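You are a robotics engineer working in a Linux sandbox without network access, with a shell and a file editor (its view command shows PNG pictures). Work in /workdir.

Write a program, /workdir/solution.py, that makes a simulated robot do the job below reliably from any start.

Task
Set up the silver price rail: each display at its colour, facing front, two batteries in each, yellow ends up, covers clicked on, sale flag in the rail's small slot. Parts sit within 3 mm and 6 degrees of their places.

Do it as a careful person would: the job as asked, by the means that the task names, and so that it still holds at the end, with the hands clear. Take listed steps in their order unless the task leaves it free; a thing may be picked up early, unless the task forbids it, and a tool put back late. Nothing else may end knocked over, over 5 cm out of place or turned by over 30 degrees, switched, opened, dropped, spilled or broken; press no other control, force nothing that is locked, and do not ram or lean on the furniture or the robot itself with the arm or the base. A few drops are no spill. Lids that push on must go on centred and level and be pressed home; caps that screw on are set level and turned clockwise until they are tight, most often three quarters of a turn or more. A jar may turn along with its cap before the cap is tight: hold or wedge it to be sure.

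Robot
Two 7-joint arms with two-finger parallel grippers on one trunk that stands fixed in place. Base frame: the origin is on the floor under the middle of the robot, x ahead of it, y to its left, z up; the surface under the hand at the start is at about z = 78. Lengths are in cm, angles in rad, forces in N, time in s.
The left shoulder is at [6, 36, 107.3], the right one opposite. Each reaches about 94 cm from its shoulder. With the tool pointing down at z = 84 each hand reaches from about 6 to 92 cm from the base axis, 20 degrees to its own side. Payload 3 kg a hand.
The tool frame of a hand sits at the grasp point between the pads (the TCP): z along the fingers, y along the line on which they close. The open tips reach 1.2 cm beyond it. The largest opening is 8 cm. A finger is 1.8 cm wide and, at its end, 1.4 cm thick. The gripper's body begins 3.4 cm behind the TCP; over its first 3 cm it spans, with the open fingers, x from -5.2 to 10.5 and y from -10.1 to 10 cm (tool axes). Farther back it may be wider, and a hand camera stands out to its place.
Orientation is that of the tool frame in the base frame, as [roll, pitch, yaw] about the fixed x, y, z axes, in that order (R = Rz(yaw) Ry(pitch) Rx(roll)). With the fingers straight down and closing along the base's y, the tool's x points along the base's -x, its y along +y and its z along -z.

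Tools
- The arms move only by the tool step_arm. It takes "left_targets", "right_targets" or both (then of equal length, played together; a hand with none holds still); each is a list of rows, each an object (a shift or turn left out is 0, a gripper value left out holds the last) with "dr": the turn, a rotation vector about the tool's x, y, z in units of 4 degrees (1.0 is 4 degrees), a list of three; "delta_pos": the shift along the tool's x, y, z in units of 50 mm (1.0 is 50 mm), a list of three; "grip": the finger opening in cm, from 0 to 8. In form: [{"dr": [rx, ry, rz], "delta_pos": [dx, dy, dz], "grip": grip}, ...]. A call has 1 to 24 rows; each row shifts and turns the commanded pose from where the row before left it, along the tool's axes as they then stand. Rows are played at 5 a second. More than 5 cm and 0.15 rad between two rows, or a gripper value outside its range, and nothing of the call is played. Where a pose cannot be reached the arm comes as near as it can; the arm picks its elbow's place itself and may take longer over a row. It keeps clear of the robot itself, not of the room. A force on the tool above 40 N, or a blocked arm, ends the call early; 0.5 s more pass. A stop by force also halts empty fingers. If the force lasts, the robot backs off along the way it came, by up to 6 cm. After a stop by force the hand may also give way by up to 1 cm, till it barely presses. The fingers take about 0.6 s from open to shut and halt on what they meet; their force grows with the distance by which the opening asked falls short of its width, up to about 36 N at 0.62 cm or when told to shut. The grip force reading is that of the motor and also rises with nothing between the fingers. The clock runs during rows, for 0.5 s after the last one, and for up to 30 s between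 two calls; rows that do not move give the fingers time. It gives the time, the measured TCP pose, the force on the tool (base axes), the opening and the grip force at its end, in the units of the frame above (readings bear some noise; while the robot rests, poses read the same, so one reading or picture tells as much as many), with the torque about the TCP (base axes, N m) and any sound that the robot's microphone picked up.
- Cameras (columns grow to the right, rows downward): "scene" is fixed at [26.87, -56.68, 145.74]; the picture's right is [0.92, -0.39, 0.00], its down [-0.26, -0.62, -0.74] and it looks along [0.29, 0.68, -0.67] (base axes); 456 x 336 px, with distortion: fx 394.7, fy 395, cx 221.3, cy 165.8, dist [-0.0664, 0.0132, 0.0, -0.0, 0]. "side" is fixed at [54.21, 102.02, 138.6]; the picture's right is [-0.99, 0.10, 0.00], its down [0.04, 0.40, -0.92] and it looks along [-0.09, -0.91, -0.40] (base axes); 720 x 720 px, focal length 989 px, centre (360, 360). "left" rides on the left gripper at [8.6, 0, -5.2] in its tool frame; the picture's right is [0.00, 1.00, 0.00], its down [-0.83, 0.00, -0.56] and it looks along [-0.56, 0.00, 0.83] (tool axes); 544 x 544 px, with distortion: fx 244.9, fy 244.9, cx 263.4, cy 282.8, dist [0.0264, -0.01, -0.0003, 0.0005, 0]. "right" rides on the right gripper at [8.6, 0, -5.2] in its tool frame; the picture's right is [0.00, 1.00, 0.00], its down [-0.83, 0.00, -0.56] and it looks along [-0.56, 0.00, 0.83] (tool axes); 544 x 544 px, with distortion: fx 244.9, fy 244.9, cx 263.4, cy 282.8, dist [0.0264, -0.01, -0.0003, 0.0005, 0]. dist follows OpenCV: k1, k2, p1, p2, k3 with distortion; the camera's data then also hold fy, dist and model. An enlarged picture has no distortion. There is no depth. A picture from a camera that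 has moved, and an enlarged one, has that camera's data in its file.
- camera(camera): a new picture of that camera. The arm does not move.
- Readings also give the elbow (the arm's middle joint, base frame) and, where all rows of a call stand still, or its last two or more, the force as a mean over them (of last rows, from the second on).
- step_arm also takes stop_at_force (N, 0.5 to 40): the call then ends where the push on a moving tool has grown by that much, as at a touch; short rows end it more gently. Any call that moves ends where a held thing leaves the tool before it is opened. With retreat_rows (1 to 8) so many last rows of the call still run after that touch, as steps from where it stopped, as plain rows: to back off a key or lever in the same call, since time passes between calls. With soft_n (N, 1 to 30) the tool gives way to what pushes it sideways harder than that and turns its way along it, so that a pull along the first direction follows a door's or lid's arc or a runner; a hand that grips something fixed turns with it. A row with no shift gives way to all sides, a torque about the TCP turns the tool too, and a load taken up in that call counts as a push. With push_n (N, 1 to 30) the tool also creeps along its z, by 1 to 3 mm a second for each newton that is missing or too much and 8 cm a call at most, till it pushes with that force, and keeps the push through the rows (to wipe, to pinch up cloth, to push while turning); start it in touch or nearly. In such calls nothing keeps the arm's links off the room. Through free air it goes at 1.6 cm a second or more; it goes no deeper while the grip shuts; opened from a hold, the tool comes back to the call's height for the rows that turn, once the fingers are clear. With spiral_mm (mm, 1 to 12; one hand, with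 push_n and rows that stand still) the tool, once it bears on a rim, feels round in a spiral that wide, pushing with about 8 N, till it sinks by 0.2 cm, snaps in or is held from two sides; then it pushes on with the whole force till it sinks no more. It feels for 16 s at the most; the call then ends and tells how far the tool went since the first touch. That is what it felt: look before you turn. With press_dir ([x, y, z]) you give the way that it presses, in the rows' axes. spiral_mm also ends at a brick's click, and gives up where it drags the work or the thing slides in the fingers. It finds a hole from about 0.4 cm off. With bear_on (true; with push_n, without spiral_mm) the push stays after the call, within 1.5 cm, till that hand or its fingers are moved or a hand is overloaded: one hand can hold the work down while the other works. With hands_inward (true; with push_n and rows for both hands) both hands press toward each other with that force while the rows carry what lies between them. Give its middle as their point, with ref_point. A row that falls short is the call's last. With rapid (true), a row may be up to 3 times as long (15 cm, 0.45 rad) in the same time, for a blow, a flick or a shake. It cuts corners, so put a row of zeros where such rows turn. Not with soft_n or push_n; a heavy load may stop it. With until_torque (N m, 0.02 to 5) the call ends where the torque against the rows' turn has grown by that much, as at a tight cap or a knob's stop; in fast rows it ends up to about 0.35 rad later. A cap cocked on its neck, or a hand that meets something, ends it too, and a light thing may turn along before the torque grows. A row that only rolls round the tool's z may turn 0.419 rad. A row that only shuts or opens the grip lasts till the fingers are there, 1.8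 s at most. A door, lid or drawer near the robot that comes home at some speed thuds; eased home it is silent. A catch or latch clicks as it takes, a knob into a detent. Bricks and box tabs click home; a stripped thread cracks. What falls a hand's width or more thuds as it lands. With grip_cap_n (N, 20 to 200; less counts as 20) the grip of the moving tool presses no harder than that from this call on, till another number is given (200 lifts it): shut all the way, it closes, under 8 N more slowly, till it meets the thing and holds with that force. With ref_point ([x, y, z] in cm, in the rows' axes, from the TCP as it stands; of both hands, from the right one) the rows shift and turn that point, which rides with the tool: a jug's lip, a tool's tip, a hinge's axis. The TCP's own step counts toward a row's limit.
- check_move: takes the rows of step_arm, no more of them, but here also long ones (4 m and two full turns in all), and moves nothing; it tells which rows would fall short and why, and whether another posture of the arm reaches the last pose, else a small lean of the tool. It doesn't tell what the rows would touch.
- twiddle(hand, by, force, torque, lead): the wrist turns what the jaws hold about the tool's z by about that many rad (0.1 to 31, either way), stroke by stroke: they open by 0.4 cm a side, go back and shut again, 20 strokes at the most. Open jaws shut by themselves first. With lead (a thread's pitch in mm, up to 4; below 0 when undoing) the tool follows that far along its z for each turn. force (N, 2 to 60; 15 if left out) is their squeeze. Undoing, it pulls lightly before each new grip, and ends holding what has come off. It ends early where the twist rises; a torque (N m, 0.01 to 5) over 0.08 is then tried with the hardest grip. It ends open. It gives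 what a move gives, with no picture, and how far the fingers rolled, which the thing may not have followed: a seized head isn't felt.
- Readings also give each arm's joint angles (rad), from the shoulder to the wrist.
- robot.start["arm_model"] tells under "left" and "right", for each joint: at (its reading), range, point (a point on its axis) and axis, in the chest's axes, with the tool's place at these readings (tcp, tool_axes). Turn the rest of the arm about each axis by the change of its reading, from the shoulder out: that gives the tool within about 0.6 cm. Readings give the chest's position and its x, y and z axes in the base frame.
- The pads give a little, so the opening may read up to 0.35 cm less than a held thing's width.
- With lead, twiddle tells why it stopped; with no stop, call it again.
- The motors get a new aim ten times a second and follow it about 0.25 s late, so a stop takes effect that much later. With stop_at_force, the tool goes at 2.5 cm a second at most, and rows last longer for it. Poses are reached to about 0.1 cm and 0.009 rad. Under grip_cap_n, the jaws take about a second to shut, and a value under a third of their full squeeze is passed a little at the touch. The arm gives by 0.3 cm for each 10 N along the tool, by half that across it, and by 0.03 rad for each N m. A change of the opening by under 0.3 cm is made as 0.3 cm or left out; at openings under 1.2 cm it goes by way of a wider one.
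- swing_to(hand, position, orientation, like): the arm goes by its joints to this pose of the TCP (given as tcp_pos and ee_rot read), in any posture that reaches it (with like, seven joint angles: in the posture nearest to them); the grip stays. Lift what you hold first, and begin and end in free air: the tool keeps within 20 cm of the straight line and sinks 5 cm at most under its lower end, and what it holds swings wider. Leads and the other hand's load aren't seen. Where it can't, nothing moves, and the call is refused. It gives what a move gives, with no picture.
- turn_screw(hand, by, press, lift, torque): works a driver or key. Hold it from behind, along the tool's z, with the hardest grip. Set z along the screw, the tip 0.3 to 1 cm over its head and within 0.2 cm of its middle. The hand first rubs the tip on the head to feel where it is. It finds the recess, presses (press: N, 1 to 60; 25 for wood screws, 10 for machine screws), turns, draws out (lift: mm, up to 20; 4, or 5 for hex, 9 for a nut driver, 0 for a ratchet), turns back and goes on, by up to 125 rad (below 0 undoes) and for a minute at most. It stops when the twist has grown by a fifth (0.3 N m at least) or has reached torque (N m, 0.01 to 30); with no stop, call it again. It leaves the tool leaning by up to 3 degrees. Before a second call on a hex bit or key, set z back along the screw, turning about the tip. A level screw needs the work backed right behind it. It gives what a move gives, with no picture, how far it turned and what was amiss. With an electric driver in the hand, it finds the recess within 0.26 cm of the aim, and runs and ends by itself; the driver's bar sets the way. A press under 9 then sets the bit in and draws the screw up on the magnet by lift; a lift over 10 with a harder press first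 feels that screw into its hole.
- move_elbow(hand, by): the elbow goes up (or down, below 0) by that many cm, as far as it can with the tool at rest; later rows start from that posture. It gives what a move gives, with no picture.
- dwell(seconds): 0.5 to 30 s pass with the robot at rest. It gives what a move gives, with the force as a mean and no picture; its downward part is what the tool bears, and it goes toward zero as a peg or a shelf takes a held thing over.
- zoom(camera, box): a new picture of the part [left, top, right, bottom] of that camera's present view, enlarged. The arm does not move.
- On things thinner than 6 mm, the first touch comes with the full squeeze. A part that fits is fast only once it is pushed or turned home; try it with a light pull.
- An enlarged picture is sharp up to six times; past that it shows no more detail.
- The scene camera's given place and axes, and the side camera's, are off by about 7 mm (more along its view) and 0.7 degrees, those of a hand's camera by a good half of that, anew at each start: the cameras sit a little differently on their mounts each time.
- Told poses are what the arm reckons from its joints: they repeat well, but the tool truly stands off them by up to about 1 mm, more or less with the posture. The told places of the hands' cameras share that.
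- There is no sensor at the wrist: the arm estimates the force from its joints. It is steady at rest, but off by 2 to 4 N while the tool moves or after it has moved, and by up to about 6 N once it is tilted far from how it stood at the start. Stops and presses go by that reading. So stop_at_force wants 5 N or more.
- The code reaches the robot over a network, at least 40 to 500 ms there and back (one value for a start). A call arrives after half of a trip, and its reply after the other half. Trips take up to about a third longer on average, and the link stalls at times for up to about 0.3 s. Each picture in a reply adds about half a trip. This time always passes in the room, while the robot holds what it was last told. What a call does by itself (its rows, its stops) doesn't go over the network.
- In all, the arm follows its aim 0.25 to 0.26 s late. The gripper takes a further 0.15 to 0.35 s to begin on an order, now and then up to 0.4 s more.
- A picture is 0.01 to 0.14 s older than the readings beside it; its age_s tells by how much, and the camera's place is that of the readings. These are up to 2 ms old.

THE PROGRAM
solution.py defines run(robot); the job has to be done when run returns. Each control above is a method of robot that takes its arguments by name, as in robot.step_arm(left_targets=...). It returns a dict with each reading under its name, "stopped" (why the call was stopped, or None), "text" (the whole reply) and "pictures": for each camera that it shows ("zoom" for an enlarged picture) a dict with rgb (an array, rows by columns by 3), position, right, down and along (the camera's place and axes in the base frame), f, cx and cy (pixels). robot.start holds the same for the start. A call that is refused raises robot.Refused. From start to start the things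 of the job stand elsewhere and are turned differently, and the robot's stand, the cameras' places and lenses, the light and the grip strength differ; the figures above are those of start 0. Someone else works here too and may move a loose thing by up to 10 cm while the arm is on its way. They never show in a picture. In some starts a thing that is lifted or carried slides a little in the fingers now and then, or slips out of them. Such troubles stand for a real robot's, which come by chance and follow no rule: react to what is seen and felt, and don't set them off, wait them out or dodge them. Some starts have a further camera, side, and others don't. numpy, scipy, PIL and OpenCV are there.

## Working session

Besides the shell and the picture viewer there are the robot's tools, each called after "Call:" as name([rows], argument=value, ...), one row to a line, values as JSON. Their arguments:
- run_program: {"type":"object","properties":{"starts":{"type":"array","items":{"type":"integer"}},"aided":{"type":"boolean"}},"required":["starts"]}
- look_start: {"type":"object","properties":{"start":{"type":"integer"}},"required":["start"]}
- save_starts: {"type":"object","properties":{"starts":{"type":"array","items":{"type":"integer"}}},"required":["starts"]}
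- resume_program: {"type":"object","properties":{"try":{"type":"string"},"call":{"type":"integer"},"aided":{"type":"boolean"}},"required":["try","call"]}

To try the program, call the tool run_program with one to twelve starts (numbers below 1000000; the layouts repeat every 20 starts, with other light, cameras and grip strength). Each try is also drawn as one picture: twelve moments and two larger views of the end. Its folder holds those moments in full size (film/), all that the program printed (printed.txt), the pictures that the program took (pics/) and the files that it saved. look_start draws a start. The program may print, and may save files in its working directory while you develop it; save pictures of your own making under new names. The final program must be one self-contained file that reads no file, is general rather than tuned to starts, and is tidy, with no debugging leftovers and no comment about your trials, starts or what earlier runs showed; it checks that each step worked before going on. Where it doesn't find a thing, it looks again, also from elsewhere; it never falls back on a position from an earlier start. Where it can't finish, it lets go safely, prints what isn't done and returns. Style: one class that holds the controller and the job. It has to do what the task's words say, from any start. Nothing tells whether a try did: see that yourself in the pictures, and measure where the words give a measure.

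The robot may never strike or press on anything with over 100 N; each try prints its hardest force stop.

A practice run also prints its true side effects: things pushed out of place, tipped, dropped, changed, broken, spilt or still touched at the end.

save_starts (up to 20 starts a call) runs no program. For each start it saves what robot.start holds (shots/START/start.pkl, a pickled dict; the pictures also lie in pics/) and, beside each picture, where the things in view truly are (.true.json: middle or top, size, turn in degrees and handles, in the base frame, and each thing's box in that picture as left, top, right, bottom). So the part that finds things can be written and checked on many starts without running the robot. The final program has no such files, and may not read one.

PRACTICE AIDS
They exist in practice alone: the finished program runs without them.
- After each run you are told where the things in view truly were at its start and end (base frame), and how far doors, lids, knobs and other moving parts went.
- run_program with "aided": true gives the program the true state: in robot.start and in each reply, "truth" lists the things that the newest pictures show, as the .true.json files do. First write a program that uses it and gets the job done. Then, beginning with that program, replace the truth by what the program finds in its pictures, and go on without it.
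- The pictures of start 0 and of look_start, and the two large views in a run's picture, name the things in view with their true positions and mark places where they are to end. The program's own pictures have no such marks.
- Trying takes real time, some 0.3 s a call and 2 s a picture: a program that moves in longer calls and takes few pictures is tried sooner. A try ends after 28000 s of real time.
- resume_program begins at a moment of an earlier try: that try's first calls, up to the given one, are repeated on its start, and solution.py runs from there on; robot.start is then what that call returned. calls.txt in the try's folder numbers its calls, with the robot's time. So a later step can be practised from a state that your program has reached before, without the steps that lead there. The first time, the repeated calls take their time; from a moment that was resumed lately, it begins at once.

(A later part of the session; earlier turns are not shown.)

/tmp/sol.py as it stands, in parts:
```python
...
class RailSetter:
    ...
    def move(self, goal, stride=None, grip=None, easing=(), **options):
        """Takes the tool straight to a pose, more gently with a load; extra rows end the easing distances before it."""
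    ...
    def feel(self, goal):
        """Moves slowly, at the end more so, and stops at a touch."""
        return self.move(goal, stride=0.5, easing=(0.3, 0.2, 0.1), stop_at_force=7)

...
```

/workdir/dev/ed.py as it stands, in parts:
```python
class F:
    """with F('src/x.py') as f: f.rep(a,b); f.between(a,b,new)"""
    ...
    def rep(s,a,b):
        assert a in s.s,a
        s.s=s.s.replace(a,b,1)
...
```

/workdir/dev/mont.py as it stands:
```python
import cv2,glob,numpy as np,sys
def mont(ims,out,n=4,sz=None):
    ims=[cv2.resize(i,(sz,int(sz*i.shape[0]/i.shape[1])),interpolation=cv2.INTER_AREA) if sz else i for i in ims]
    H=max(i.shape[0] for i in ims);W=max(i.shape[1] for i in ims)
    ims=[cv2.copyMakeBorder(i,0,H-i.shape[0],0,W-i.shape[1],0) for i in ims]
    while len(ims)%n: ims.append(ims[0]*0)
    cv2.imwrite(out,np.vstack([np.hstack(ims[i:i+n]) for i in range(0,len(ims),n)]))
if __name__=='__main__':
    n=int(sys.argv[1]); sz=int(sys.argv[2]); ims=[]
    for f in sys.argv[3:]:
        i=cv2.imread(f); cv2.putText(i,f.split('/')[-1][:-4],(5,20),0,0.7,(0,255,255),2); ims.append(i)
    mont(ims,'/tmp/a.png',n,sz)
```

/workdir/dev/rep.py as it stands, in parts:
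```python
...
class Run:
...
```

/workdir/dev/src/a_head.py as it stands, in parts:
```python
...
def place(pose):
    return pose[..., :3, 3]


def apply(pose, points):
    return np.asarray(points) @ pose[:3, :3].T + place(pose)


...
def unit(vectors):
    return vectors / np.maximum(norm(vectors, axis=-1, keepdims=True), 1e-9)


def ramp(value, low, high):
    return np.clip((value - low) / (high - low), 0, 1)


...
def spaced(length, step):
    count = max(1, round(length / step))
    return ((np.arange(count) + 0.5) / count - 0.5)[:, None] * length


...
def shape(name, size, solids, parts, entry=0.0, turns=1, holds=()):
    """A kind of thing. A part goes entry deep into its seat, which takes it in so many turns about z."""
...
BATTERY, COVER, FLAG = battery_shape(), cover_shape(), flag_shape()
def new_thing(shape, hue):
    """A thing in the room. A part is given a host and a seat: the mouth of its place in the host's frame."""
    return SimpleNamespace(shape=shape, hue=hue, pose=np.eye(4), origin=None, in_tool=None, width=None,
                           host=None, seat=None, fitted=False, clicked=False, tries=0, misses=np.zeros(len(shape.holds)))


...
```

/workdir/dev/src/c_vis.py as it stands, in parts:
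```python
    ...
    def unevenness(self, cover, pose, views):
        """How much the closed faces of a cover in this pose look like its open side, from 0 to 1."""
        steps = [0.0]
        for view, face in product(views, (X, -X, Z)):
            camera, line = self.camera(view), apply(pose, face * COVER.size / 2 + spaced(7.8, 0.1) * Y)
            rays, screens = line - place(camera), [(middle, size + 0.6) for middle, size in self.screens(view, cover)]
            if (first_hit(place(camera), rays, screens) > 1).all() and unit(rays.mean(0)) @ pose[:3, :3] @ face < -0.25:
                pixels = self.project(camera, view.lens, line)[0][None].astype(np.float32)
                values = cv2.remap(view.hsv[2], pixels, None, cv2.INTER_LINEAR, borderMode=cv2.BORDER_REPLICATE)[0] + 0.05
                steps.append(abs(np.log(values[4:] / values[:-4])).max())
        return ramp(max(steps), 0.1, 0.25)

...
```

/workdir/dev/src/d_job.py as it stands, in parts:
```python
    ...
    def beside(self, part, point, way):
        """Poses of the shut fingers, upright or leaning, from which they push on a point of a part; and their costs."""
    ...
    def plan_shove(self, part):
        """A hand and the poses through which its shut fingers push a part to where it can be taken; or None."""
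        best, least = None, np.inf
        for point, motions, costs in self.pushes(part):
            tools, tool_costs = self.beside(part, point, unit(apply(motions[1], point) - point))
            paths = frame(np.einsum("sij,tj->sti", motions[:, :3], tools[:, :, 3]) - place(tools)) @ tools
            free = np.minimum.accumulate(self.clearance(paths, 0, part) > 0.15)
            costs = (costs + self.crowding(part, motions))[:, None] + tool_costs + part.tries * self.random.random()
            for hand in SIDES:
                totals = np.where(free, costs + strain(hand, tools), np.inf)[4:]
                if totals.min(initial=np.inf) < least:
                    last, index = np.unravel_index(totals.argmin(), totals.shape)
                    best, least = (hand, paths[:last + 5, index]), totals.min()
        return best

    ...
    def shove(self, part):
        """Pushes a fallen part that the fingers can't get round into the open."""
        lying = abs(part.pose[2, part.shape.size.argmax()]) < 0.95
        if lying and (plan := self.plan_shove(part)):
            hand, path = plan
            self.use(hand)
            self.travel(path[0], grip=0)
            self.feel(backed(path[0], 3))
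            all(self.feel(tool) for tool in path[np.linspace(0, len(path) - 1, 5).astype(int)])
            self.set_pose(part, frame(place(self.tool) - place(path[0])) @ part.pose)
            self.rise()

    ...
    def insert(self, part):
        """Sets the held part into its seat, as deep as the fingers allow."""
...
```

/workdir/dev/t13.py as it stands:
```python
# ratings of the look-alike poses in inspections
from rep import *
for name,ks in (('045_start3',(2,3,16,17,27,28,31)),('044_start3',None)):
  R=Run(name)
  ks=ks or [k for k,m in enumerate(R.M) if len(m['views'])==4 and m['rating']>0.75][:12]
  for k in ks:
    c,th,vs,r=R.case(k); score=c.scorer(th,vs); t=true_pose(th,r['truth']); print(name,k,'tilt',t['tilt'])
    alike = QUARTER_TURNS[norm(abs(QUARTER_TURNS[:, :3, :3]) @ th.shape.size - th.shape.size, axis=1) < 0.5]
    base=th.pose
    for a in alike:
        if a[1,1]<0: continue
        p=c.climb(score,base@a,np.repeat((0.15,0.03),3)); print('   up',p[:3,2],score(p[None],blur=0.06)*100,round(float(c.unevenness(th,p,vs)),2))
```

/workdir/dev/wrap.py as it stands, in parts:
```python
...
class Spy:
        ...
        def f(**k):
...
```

```bash
cd /workdir/runs/046_start3; head -c 1500 printed.txt; echo; grep -A9 "^FIT cover.*None" log.txt | grep "FIT\|step" | cut -c1-75,100-150 | awk '/FIT/{n=0} {n++; if(n<=9 && n!=2 && n!=3)print}' | head -90
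```

```text
DROP 2 (-8, 5): None cL0 not yet refind cover@12 True [49.01  5.84 80.43] up0.87 e[ 0.01  0.04 -0.07 -2.12 29.66 32.  ] NOPLAN shove@24 [48.99 13.34]>[49.02  4.24] l z[ 0.  0. -1.] refind cover@30 True [48.91  4.11 80.26] up0.94 e[ 0.01  0.01 -0.04 -1.01 19.82 21.  ]; None cL0 not yet NOPLAN shove@42 [50.01 11.83]>[48.43  0.75] l z[ 0.  0. -1.] refind cover@47 True [48.96  4.11 80.25] up0.94 e[ 0.06  0.01 -0.05 -0.54 20.21 21.  ]; None cL0 not yet NOPLAN shove@59 [50.13 11.82]>[48.56  1.44] l z[ 0.  0. -1.] refind cover@65 True [48.89  4.11 80.27] up0.94 e[-0.01  0.01 -0.03 -1.01 19.15 21.  ]; None cL0 not yet NOPLAN shove@77 [50.   11.83]>[48.41  0.74] l z[ 0.  0. -1.] refind cover@82 True [48.86  4.12 80.27] up0.94 e[ 0.06  0.02 -0.03 -0.76 19.97 21.  ]; 
DROP 2 (-5, 10): None cL0 not yet refind cover@106 True [51.29 10.97 80.89] up0.68 e[-0.01  0.07 -0.01  0.09 47.52 47.  ] NOPLAN shove@118 [47.49 13.36]>[49.39 14.7 ] l z[ 0.  0. -1.] refind cover@126 True [51.56 10.99 80.45] up-0.00 e[ 0.06  0.09 -0.05 -0.04 90.09 90.  ]; None cL0 not yet NOPLAN shove@138 [52.21  5.04]>[51.69 12.73] l z[ 0.3   0.   -0.96] refind cover@145 True [51.86 14.85 80.44] up-0.01 e[ 0.06  0.05 -0.06  0.48 90.72 90.  ]; None cL0 not yet NOPLAN shove@157 [52.12  8.85]>[52.11 13.05] l z[ 0.3   0.   -0.96] refind cover@164 True [52.08 17.13 80.44] up-0.00 e[ 0.08  0.03 -0.06  0.16 90.16 90.  ]; None cL0 not yet NOPLAN shove@176 [49.33 13.82]>[51.49 13.14] l z[ 0.3   0.   -0.96] refind cover@184 True 
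FIT cover [49.01  5.84 80.43] call 24 None
  step 27 l 9 [48.97, 13.37, 81.13] F [0.2, -0.5, 0.8] w 0.0 q [ 0.4  0.3    
  step 28 l 8 [48.95, 11.23, 81.09] F [0.3, 1.5, -0.8] w 0.0 q [ 0.4  0.4    
  step 29 l 8 [49.03, 9.73, 80.99] F [0.4, 2.3, 0.2] w 0.0 q [ 0.4  0.4  0.t hand): the force on the tool changed by as much 
  step 30 l 3 [48.98, 9.69, 91.37] F [0.5, -0.3, -1.9] w 0.0 q [ 0.4  0.1    
  step 31 l 4 [52.83, 2.18, 101.93] F [0.5, 0.6, 0.3] w 0.0 q [0.4 0.3 0.2 
  step 33 l 6 [44.4, 4.84, 101.69] F [2.0, -0.9, -1.7] w 0.0 q [ 0.5 -0.1    
FIT cover [48.91  4.11 80.26] call 42 None
  step 45 l 9 [49.94, 11.82, 81.14] F [0.9, -0.7, 1.2] w 0.0 q [ 0.3  0.4    
  step 46 l 9 [49.59, 9.71, 81.11] F [0.6, 2.7, 0.4] w 0.0 q [ 0.3  0.4  0.t hand): the force on the tool changed by as much 
  step 47 l 3 [49.65, 9.66, 91.39] F [1.1, 0.9, -1.7] w 0.0 q [ 0.3  0.1  0 
  step 48 l 4 [52.16, 1.96, 101.89] F [1.5, 0.3, -1.6] w 0.0 q [0.3 0.3 0.3
  step 50 l 6 [43.87, 4.54, 101.56] F [2.3, 0.2, 0.0] w 0.0 q [ 0.3 -0.2  0 
  step 52 l 14 [48.92, 4.06, 93.05] F [0.4, -0.4, -0.2] w 0.0 q [ 0.3  0.2 ]  
FIT cover [48.96  4.11 80.25] call 59 None
  step 62 l 10 [50.14, 11.85, 81.04] F [0.6, 1.2, 1.0] w 0.0 q [ 0.1  0.4    
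  step 63 l 8 [49.77, 9.78, 81.02] F [1.5, 1.2, -1.1] w 0.0 q [ 0.1  0.4  0 
  step 64 l 9 [49.77, 9.74, 81.04] F [0.2, 1.7, 0.6] w 0.0 q [ 0.1  0.4  0.t hand): the force on the tool changed by as much 
  step 65 l 3 [49.76, 9.74, 91.42] F [-0.9, -0.8, -1.8] w 0.0 q [ 0.1  0.1 ]  
  step 66 l 4 [52.25, 1.98, 101.86] F [1.0, 0.9, -1.7] w 0.0 q [0.1 0.3 0.5
  step 68 l 6 [44.01, 4.6, 101.59] F [1.8, -0.7, -0.4] w 0.0 q [ 0.1 -0.2    
FIT cover [48.89  4.11 80.27] call 77 None
  step 80 l 9 [49.98, 11.83, 81.14] F [0.3, 0.3, -0.1] w 0.0 q [-0.1  0.4    
  step 81 l 9 [49.75, 9.74, 81.07] F [0.4, 2.4, -0.9] w 0.0 q [-0.   0.4  0ft hand): the force on the tool changed by as much 
  step 82 l 3 [49.71, 9.76, 91.42] F [1.4, 0.0, -2.0] w 0.0 q [-0.2  0.2  0 
  step 83 l 4 [52.46, 2.01, 101.86] F [-0.2, 0.0, -2.2] w 0.0 q [-0.1  0.4 ]  
  step 85 l 6 [44.04, 4.46, 101.66] F [2.6, 0.1, -1.5] w 0.0 q [-0.2 -0.2    
  step 87 l 14 [48.93, 4.14, 92.9] F [-0.1, -0.1, 0.4] w 0.0 q [-0.1  0.2    
FIT cover [51.29 10.97 80.89] call 118 None
  step 121 l 10 [47.47, 13.32, 81.06] F [0.7, -0.2, 1.6] w 0.0 q [ 0.9  0.33]  
  step 122 l 5 [47.86, 13.78, 80.94] F [0.0, -0.3, 0.2] w 0.0 q [ 0.9  0.3 ]  
  step 123 l 5 [48.45, 14.1, 81.13] F [-1.4, 0.3, -1.0] w 0.0 q [ 0.9  0.3 ]  
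  step 124 l 5 [48.88, 14.44, 81.08] F [0.1, -1.0, -0.8] w 0.0 q [ 0.8  0.32]  
  step 125 l 5 [49.37, 14.71, 81.06] F [0.5, -1.6, -1.1] w 0.0 q [ 0.8  0.32]  
  step 126 l 3 [49.27, 14.72, 91.4] F [0.6, -0.2, -1.5] w 0.0 q [ 0.9  0.1 ]  
FIT cover [51.56 10.99 80.45] call 138 None
  step 141 l 9 [52.23, 5.0, 81.32] F [0.4, 0.1, 0.9] w 0.0 q [ 0.9  0.5 -0.
  step 142 l 6 [52.1, 6.43, 81.36] F [0.6, -2.8, 3.2] w 0.0 q [ 0.9  0.4 -0 
  step 143 l 8 [51.92, 8.54, 81.37] F [1.6, -3.7, 2.5] w 0.0 q [ 0.9  0.4 -  
  step 144 l 8 [51.93, 8.99, 81.23] F [-0.4, 0.0, -0.1] w 0.0 q [ 0.9  0.4 ] ft hand): the force on the tool changed by as muc
  step 145 l 3 [48.67, 8.96, 91.57] F [2.2, -0.4, -1.1] w 0.0 q [ 1.   0.1 ]  
  step 146 l 5 [55.04, 14.94, 101.97] F [1.0, -0.6, -0.9] w 0.0 q [ 0.8  0..3]  
FIT cover [51.86 14.85 80.44] call 157 None
  step 160 l 9 [52.17, 8.85, 81.31] F [0.4, -0.1, 1.3] w 0.0 q [ 0.8  0.4 -  
  step 161 l 5 [52.1, 9.49, 81.34] F [1.1, -2.6, 1.8] w 0.0 q [ 0.8  0.4 -0 
  step 162 l 6 [52.05, 11.03, 81.37] F [0.0, -2.1, 2.6] w 0.0 q [ 0.8  0.4 ]  
  step 163 l 5 [52.1, 11.53, 81.32] F [-0.2, -0.3, 1.9] w 0.0 q [ 0.8  0.4 ] ft hand): the force on the tool changed by as muc
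  step 164 l 3 [48.85, 11.47, 91.45] F [1.7, -0.4, -1.5] w 0.0 q [ 0.8  0. 9]  
  step 165 l 6 [55.54, 17.47, 101.99] F [1.2, -1.1, -1.5] w 0.0 q [ 0.6  0..2]  
FIT cover [52.08 17.13 80.44] call 176 None
  step 179 l 9 [49.35, 13.73, 81.35] F [0.9, -0.9, -0.4] w 0.0 q [ 0.4  0.34]  
  step 180 l 5 [49.89, 13.58, 81.31] F [0.1, 0.1, -1.1] w 0.0 q [ 0.4  0.3 ]  
  step 181 l 5 [50.28, 13.36, 81.3] F [0.4, 0.9, -1.5] w 0.0 q [ 0.4  0.4 -  
  step 182 l 5 [50.95, 13.26, 81.23] F [-1.5, 0.5, -1.2] w 0.0 q [ 0.4  0.44]  
  step 183 l 5 [51.46, 13.11, 81.37] F [-0.6, 0.4, -0.9] w 0.0 q [ 0.4  0.43]  
  step 184 l 3 [48.32, 13.19, 91.61] F [1.4, -0.6, -1.0] w 0.0 q [ 0.2  0. 9]  
FIT cover [50.61 -6.02 80.47] call 220 None
  step 223 r 12 [44.64, -2.75, 91.55] F [-1.7, 0.2, 0.2] w 0.0 q [-1.1 -0.37]  
  step 224 r 19 [46.83, -2.7, 84.22] F [-0.5, 1.9, -0.9] w 0.0 q [-1.6 -0.45]  
  step 225 r 10 [47.93, -2.7, 81.36] F [-2.9, 1.6, -0.1] w 0.0 q [-1.7 -0.54]  
  step 226 r 5 [48.32, -2.4, 81.25] F [-2.0, -1.0, -0.3] w 0.0 q [-1.7 -0.55]  
  step 227 r 6 [49.48, -2.19, 81.34] F [-3.2, -0.3, -0.4] w 0.0 q [-1.8 -0..4]  
  step 228 r 6 [50.59, -2.0, 81.38] F [-2.3, 0.2, -1.6] w 0.0 q [-1.8 -0.6 ]  
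FIT cover [52.29 -5.97 80.45] call 244 None
  step 247 l 24 [47.29, -4.69, 93.77] F [-0.7, 0.7, -0.8] w 0.0 q [ 0.7  0..4]  
  step 248 l 3 [48.76, -11.01, 91.72] F [0.5, 0.9, -0.7] w 0.0 q [ 0.8  0.47]  
  step 249 l 20 [52.33, -10.93, 84.14] F [-0.6, -0.4, 0.2] w 0.0 q [ 0.8  01.6]  
  step 250 l 10 [53.61, -11.02, 81.46] F [0.4, 0.2, 0.4] w 0.0 q [ 0.8  0.76]  
  step 251 l 5 [53.01, -11.02, 81.43] F [2.8, -0.3, 1.6] w 0.0 q [ 0.8  0.75]  
  step 252 l 6 [51.63, -11.01, 81.58] F [4.3, -1.1, 4.8] w 0.0 q [ 0.8  0.65]  
```

```bash
cd /workdir/dev; grep "^   M" ../runs/046_start3/log.txt | sed -n '20,31p' | cut -c1-200; python3 - <<'E'
from rep import *
from mont import mont
R=Run('046_start3'); ims=[]
for n,v in enumerate(R.V):
    if 262<v['call']<312:
        im=cv2.resize(cv2.imread(R.files[n]),(350,350)); cv2.putText(im,f"{v['call']} {v['hand'][0]}",(5,25),0,0.8,(0,255,255),2); ims.append(im)
mont(ims[:16],'/tmp/a.png',4)
E
```

```text
   M19 cover  [271] r 0.90 moved [-0.05  0.01 -0.03  0.97  1.22  0.06] err [ 0.04  0.02 -0.06 -0.   89.99 90.  ] 
   M20 cover  [273] r 0.92 moved [ 0.01  0.01  0.    0.17 -0.1  -0.01] err [ 0.05  0.03 -0.06 -0.21 89.95 90.  ] 
   M21 cover HELD [277] r 0.86 moved [-0.    0.05 -0.03 -0.18  0.06 -0.06] err [ 0.08  0.07 -0.1  -0.1  90.01 90.  ] [-3.06  0.04  1.04]
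   M22 cover  [281] r 0.71 moved [-0.06  0.23 -0.06 -0.01 -0.1   0.06] err [  0.     0.17  -0.05 -44.8   90.19  90.  ] 
   M23 cover  [283] r 0.69 moved [ 0.04 -0.02  0.01  0.15  0.65  0.87] err [  0.04   0.15  -0.04 -43.77  90.84  90.  ] 
   M24 cover HELD [290] r 0.71 moved [-0.03 -0.03  0.02 -0.16 -0.33 -0.34] err [  0.03   0.12  -0.02 -44.18  90.72  90.  ] [0.03 0.01 2.96]
   M25 cover  [294] r 0.82 moved [ 0.12 -0.13 -0.06  0.29  0.19  0.06] err [  0.08  -0.05  -0.04   0.37  44.62 136.  ] 
   M26 cover  [296] r 0.63 moved [-0.01  0.02  0.01  0.11 -0.04 -0.01] err [  0.07  -0.04  -0.03   0.34  44.51 136.  ] 
   M27 cover HELD [304] r 0.67 moved [-0.02 -0.    0.    0.07  0.39  0.04] err [  0.05   0.04  -0.04  -0.18   0.49 179.  ] [0.07 0.04 0.79]
   M28 display  [304] r 0.74 moved [ 0.02 -0.03  0.05  0.1  -0.29  0.29] err [ 0.09  0.   -0.06  0.24  0.06  0.  ] 
   M29 cover HELD [308] r 0.61 FAIL 
   M30 cover HELD [308] r 0.61 FAIL 
```

View /tmp/a.png

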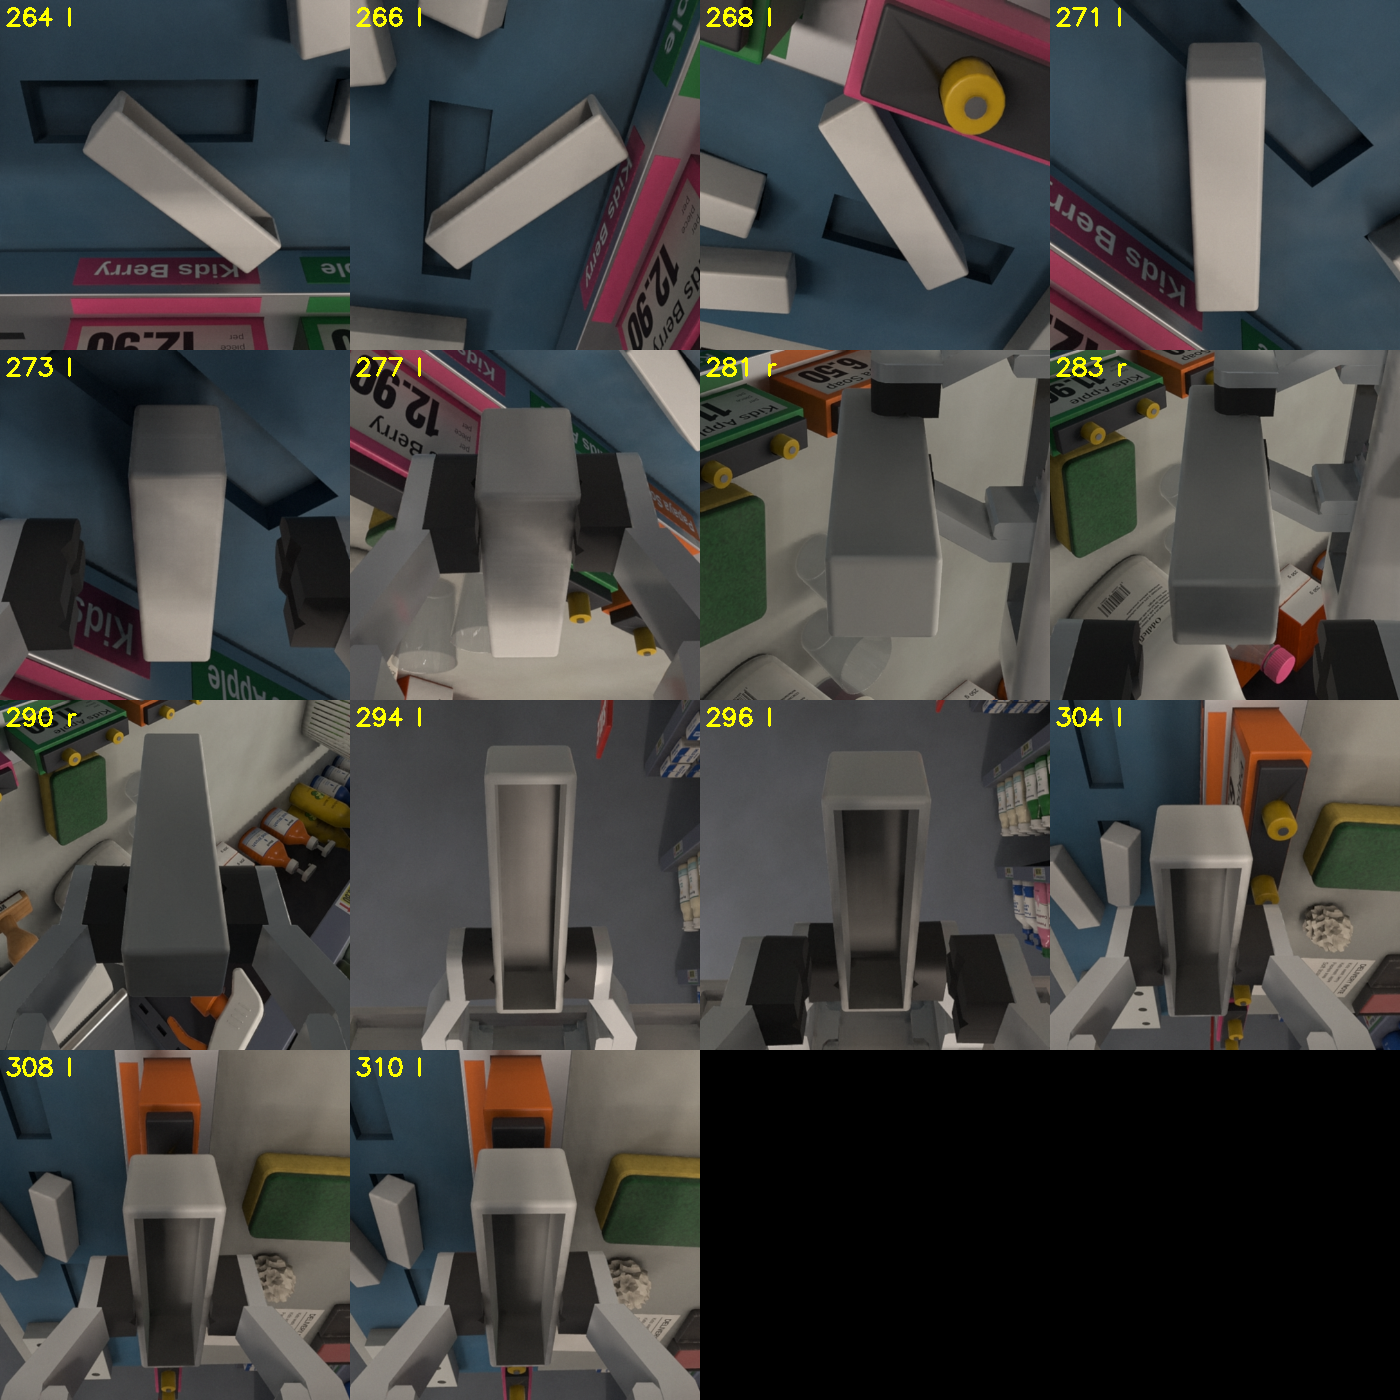

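```bash
cd /workdir/dev; cat > /tmp/e.py <<'E'
import sys; sys.path.insert(0,'/workdir/dev')
from ed import F
with F('src/c_vis.py') as f:
    f.rep('''        for view, face in product(views, (X, -X, Z)):
            camera, line = self.camera(view), apply(pose, face * COVER.size / 2 + spaced(7.8, 0.1) * Y)
''','''        for view, face, aside in product(views, (X, -X, Z), (0, -0.5, 0.5)):
            camera = self.camera(view)
            line = apply(pose, face * COVER.size / 2 + np.cross(face, Y) * aside + spaced(7.8, 0.1) * Y)
''')
with F('src/a_head.py') as f:
    f.rep("fitted=False, clicked=False, tries=0, misses=np.zeros(len(shape.holds)))","fitted=False, clicked=False, tries=0, jams=[],\n                           misses=np.zeros(len(shape.holds)))")
with F('src/d_job.py') as f:
    f.rep('''            tools, tool_costs = self.beside(part, point, unit(apply(motions[1], point) - point))
''','''            way = unit(apply(motions[1], point) - point)
            tools, tool_costs = self.beside(part, point, way)
''')
    f.rep('''+ tool_costs + part.tries * self.random.random()
''','''+ tool_costs
            costs += sum(10 * ramp(way @ jam, 0.3, 0.9) for jam in part.jams) + part.tries * self.random.random()
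''')
    f.rep('''            all(self.feel(tool) for tool in path[np.linspace(0, len(path) - 1, 5).astype(int)])
''','''            stops = path[np.linspace(0, len(path) - 1, 5).astype(int)]
            if not (self.feel(stops[0]) and all(self.move(tool, stride=0.5, stop_at_force=11) for tool in stops[1:])):
                part.jams.append(unit(place(stops[1]) - place(stops[0])))
''')
with F('t13.py') as f:
    f.rep("('044_start3',None)","('044_start3',None),('046_start3',None)")
    f.rep("round(float(c.unevenness(th,p,vs)),2))","round(float(c.unevenness(th,p,vs)),1))")
E
python3 /tmp/e.py; python3 t13.py | paste - - - - - | sed 's/   up//g; s/  */ /g; s/\t/ |/g' | tail -23
```

```text
044_start3 3 tilt 90 | [ 0. 0.01 -1. ] [77.45] 1.0 | [-0.05 -0.01 1. ] [88.56] 1.0 | [-1. -0.07 -0.03] [86.24] 1.0 | [ 1. 0.07 -0. ] [86.71] 0.0
044_start3 5 tilt 90 | [ 0.05 0.01 -1. ] [77.46] 1.0 | [-0.05 -0.01 1. ] [89.08] 1.0 | [ 1. 0.09 -0. ] [86.16] 0.0 | [-1. -0.09 -0.03] [86.16] 1.0
044_start3 6 tilt 90 | [ 0.99 0.1 -0.01] [86.28] 0.0 | [-0.99 -0.1 -0.01] [89.53] 1.0 | [ 0. 0.01 -1. ] [78.16] 1.0 | [-0.05 -0.01 1. ] [88.08] 1.0
044_start3 7 tilt 90 | [1. 0.04 0. ] [82.97] 0.0 | [-1. -0.04 -0.02] [85.36] 1.0 | [-0.04 -0. 1. ] [85.71] 1.0 | [ 0. 0.02 -1. ] [77.7] 1.0
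044_start3 11 tilt 0 | [-0.01 -0. -1. ] [77.16] 0.0 | [0.01 0. 1. ] [93.12] 0.0 | [-1. -0.05 0.07] [76.67] 0.0 | [1. 0.06 0.01] [76.04] 0.0
044_start3 12 tilt 61 | [ 0.86 -0. -0.51] [88.33] 0.0 | [-0.86 0. 0.51] [93.5] 0.0 | [-0.52 -0.01 -0.85] [83.12] 0.0 | [0.5 0. 0.87] [90.06] 0.6
044_start3 13 tilt 61 | [ 0.86 -0. -0.51] [88.92] 0.0 | [-0.86 0. 0.51] [93.79] 0.0 | [-0.51 0. -0.86] [84.35] 0.0 | [0.5 0. 0.86] [89.7] 1.0
044_start3 14 tilt 61 | [ 0.86 -0. -0.51] [87.65] 0.0 | [-0.86 0. 0.51] [92.71] 0.0 | [-0.52 0. -0.85] [82.4] 0.0 | [ 0.49 -0. 0.87] [88.97] 0.1
044_start3 15 tilt 61 | [ 0.86 -0. -0.51] [88.8] 0.0 | [-0.86 0. 0.51] [93.78] 0.0 | [-0.52 -0. -0.85] [83.44] 0.1 | [0.49 0.01 0.87] [89.51] 1.0
044_start3 18 tilt 0 | [ 0.04 0.01 -1. ] [71.43] 0.2 | [-0.01 0.01 1. ] [90.86] 0.2 | [-0.97 -0.22 -0.02] [75.3] 0.2 | [0.97 0.23 0.01] [77.7] 0.0
044_start3 19 tilt 0 | [ 0.05 0.03 -1. ] [67.9] 0.1 | [-0.02 0. 1. ] [89.67] 0.1 | [-0.98 -0.2 -0.03] [76.18] 0.0 | [0.98 0.2 0.01] [77.6] 0.0
046_start3 2 tilt 32 | [ 0.55 0.07 -0.83] [76.56] 0.0 | [-0.5 -0.08 0.86] [89.87] 0.0 | [-0.86 0.09 -0.5 ] [81.2] 0.0 | [ 0.86 -0.09 0.5 ] [80.49] 0.0
046_start3 3 tilt 21 | [ 0.35 0.03 -0.94] [74.6] 0.0 | [-0.34 -0.03 0.94] [90.11] 0.0 | [-0.93 0.16 -0.34] [80.69] 0.0 | [ 0.92 -0.16 0.36] [79.04] 0.0
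046_start3 4 tilt 21 | [ 0.36 0.03 -0.93] [74.78] 0.0 | [-0.35 -0.03 0.94] [90.37] 0.0 | [ 0.92 -0.17 0.36] [78.5] 0.0 | [-0.93 0.17 -0.34] [80.9] 0.0
046_start3 5 tilt 21 | [ 0.35 0.03 -0.94] [74.37] 0.0 | [-0.34 -0.03 0.94] [90.06] 0.0 | [ 0.92 -0.16 0.35] [79.15] 0.0 | [-0.93 0.16 -0.34] [80.59] 0.0
046_start3 6 tilt 21 | [ 0.35 0.04 -0.93] [75.5] 0.0 | [-0.35 -0.04 0.94] [91.56] 0.0 | [ 0.92 -0.16 0.35] [78.92] 0.0 | [-0.93 0.16 -0.34] [81.67] 0.0
046_start3 9 tilt 47 | [ 0.68 0.19 -0.71] [87.22] 0.0 | [-0.7 -0.2 0.68] [93.69] 0.0 | [-0.65 -0.19 -0.74] [85.49] 0.0 | [0.65 0.19 0.74] [87.08] 0.0
046_start3 10 tilt 90 | [ 1. 0.07 -0.02] [84.1] 1.0 | [-1. -0.07 0. ] [87.4] 0.0 | [-0. -0. -1.] [76.26] 1.0 | [0. 0. 1.] [88.36] 1.0
046_start3 11 tilt 90 | [ 1. 0. -0.02] [83.34] 1.0 | [-1. -0. -0.01] [89.1] 0.0 | [-0.03 0.01 1. ] [87.89] 1.0 | [ 0.03 -0.01 -1. ] [77.62] 1.0
046_start3 12 tilt 90 | [ 1. 0. -0.03] [83.64] 1.0 | [-1. -0. 0.] [89.25] 0.0 | [ 0.03 -0.02 -1. ] [76.99] 0.0 | [-0.03 -0. 1. ] [87.9] 0.0
046_start3 13 tilt 90 | [ 0.97 0.22 -0.03] [82.74] 0.0 | [-0.98 -0.22 0. ] [87.57] 0.0 | [0.01 0.01 1. ] [87.25] 0.0 | [ 0.05 0. -1. ] [76.03] 0.0
046_start3 16 tilt 90 | [-1. 0. -0.] [75.29] 1.0 | [ 1. -0. -0.01] [83.52] 0.0 | [ 0.04 -0.01 -1. ] [78.48] 1.0 | [-0.04 -0. 1. ] [90.2] 1.0
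046_start3 17 tilt 90 | [-0.93 0.37 -0.03] [86.97] 1.0 | [ 0.93 -0.37 0.01] [79.83] 0.0 | [ 0.01 -0. -1. ] [72.96] 1.0 | [-0.03 0.02 1. ] [86.59] 1.0
```

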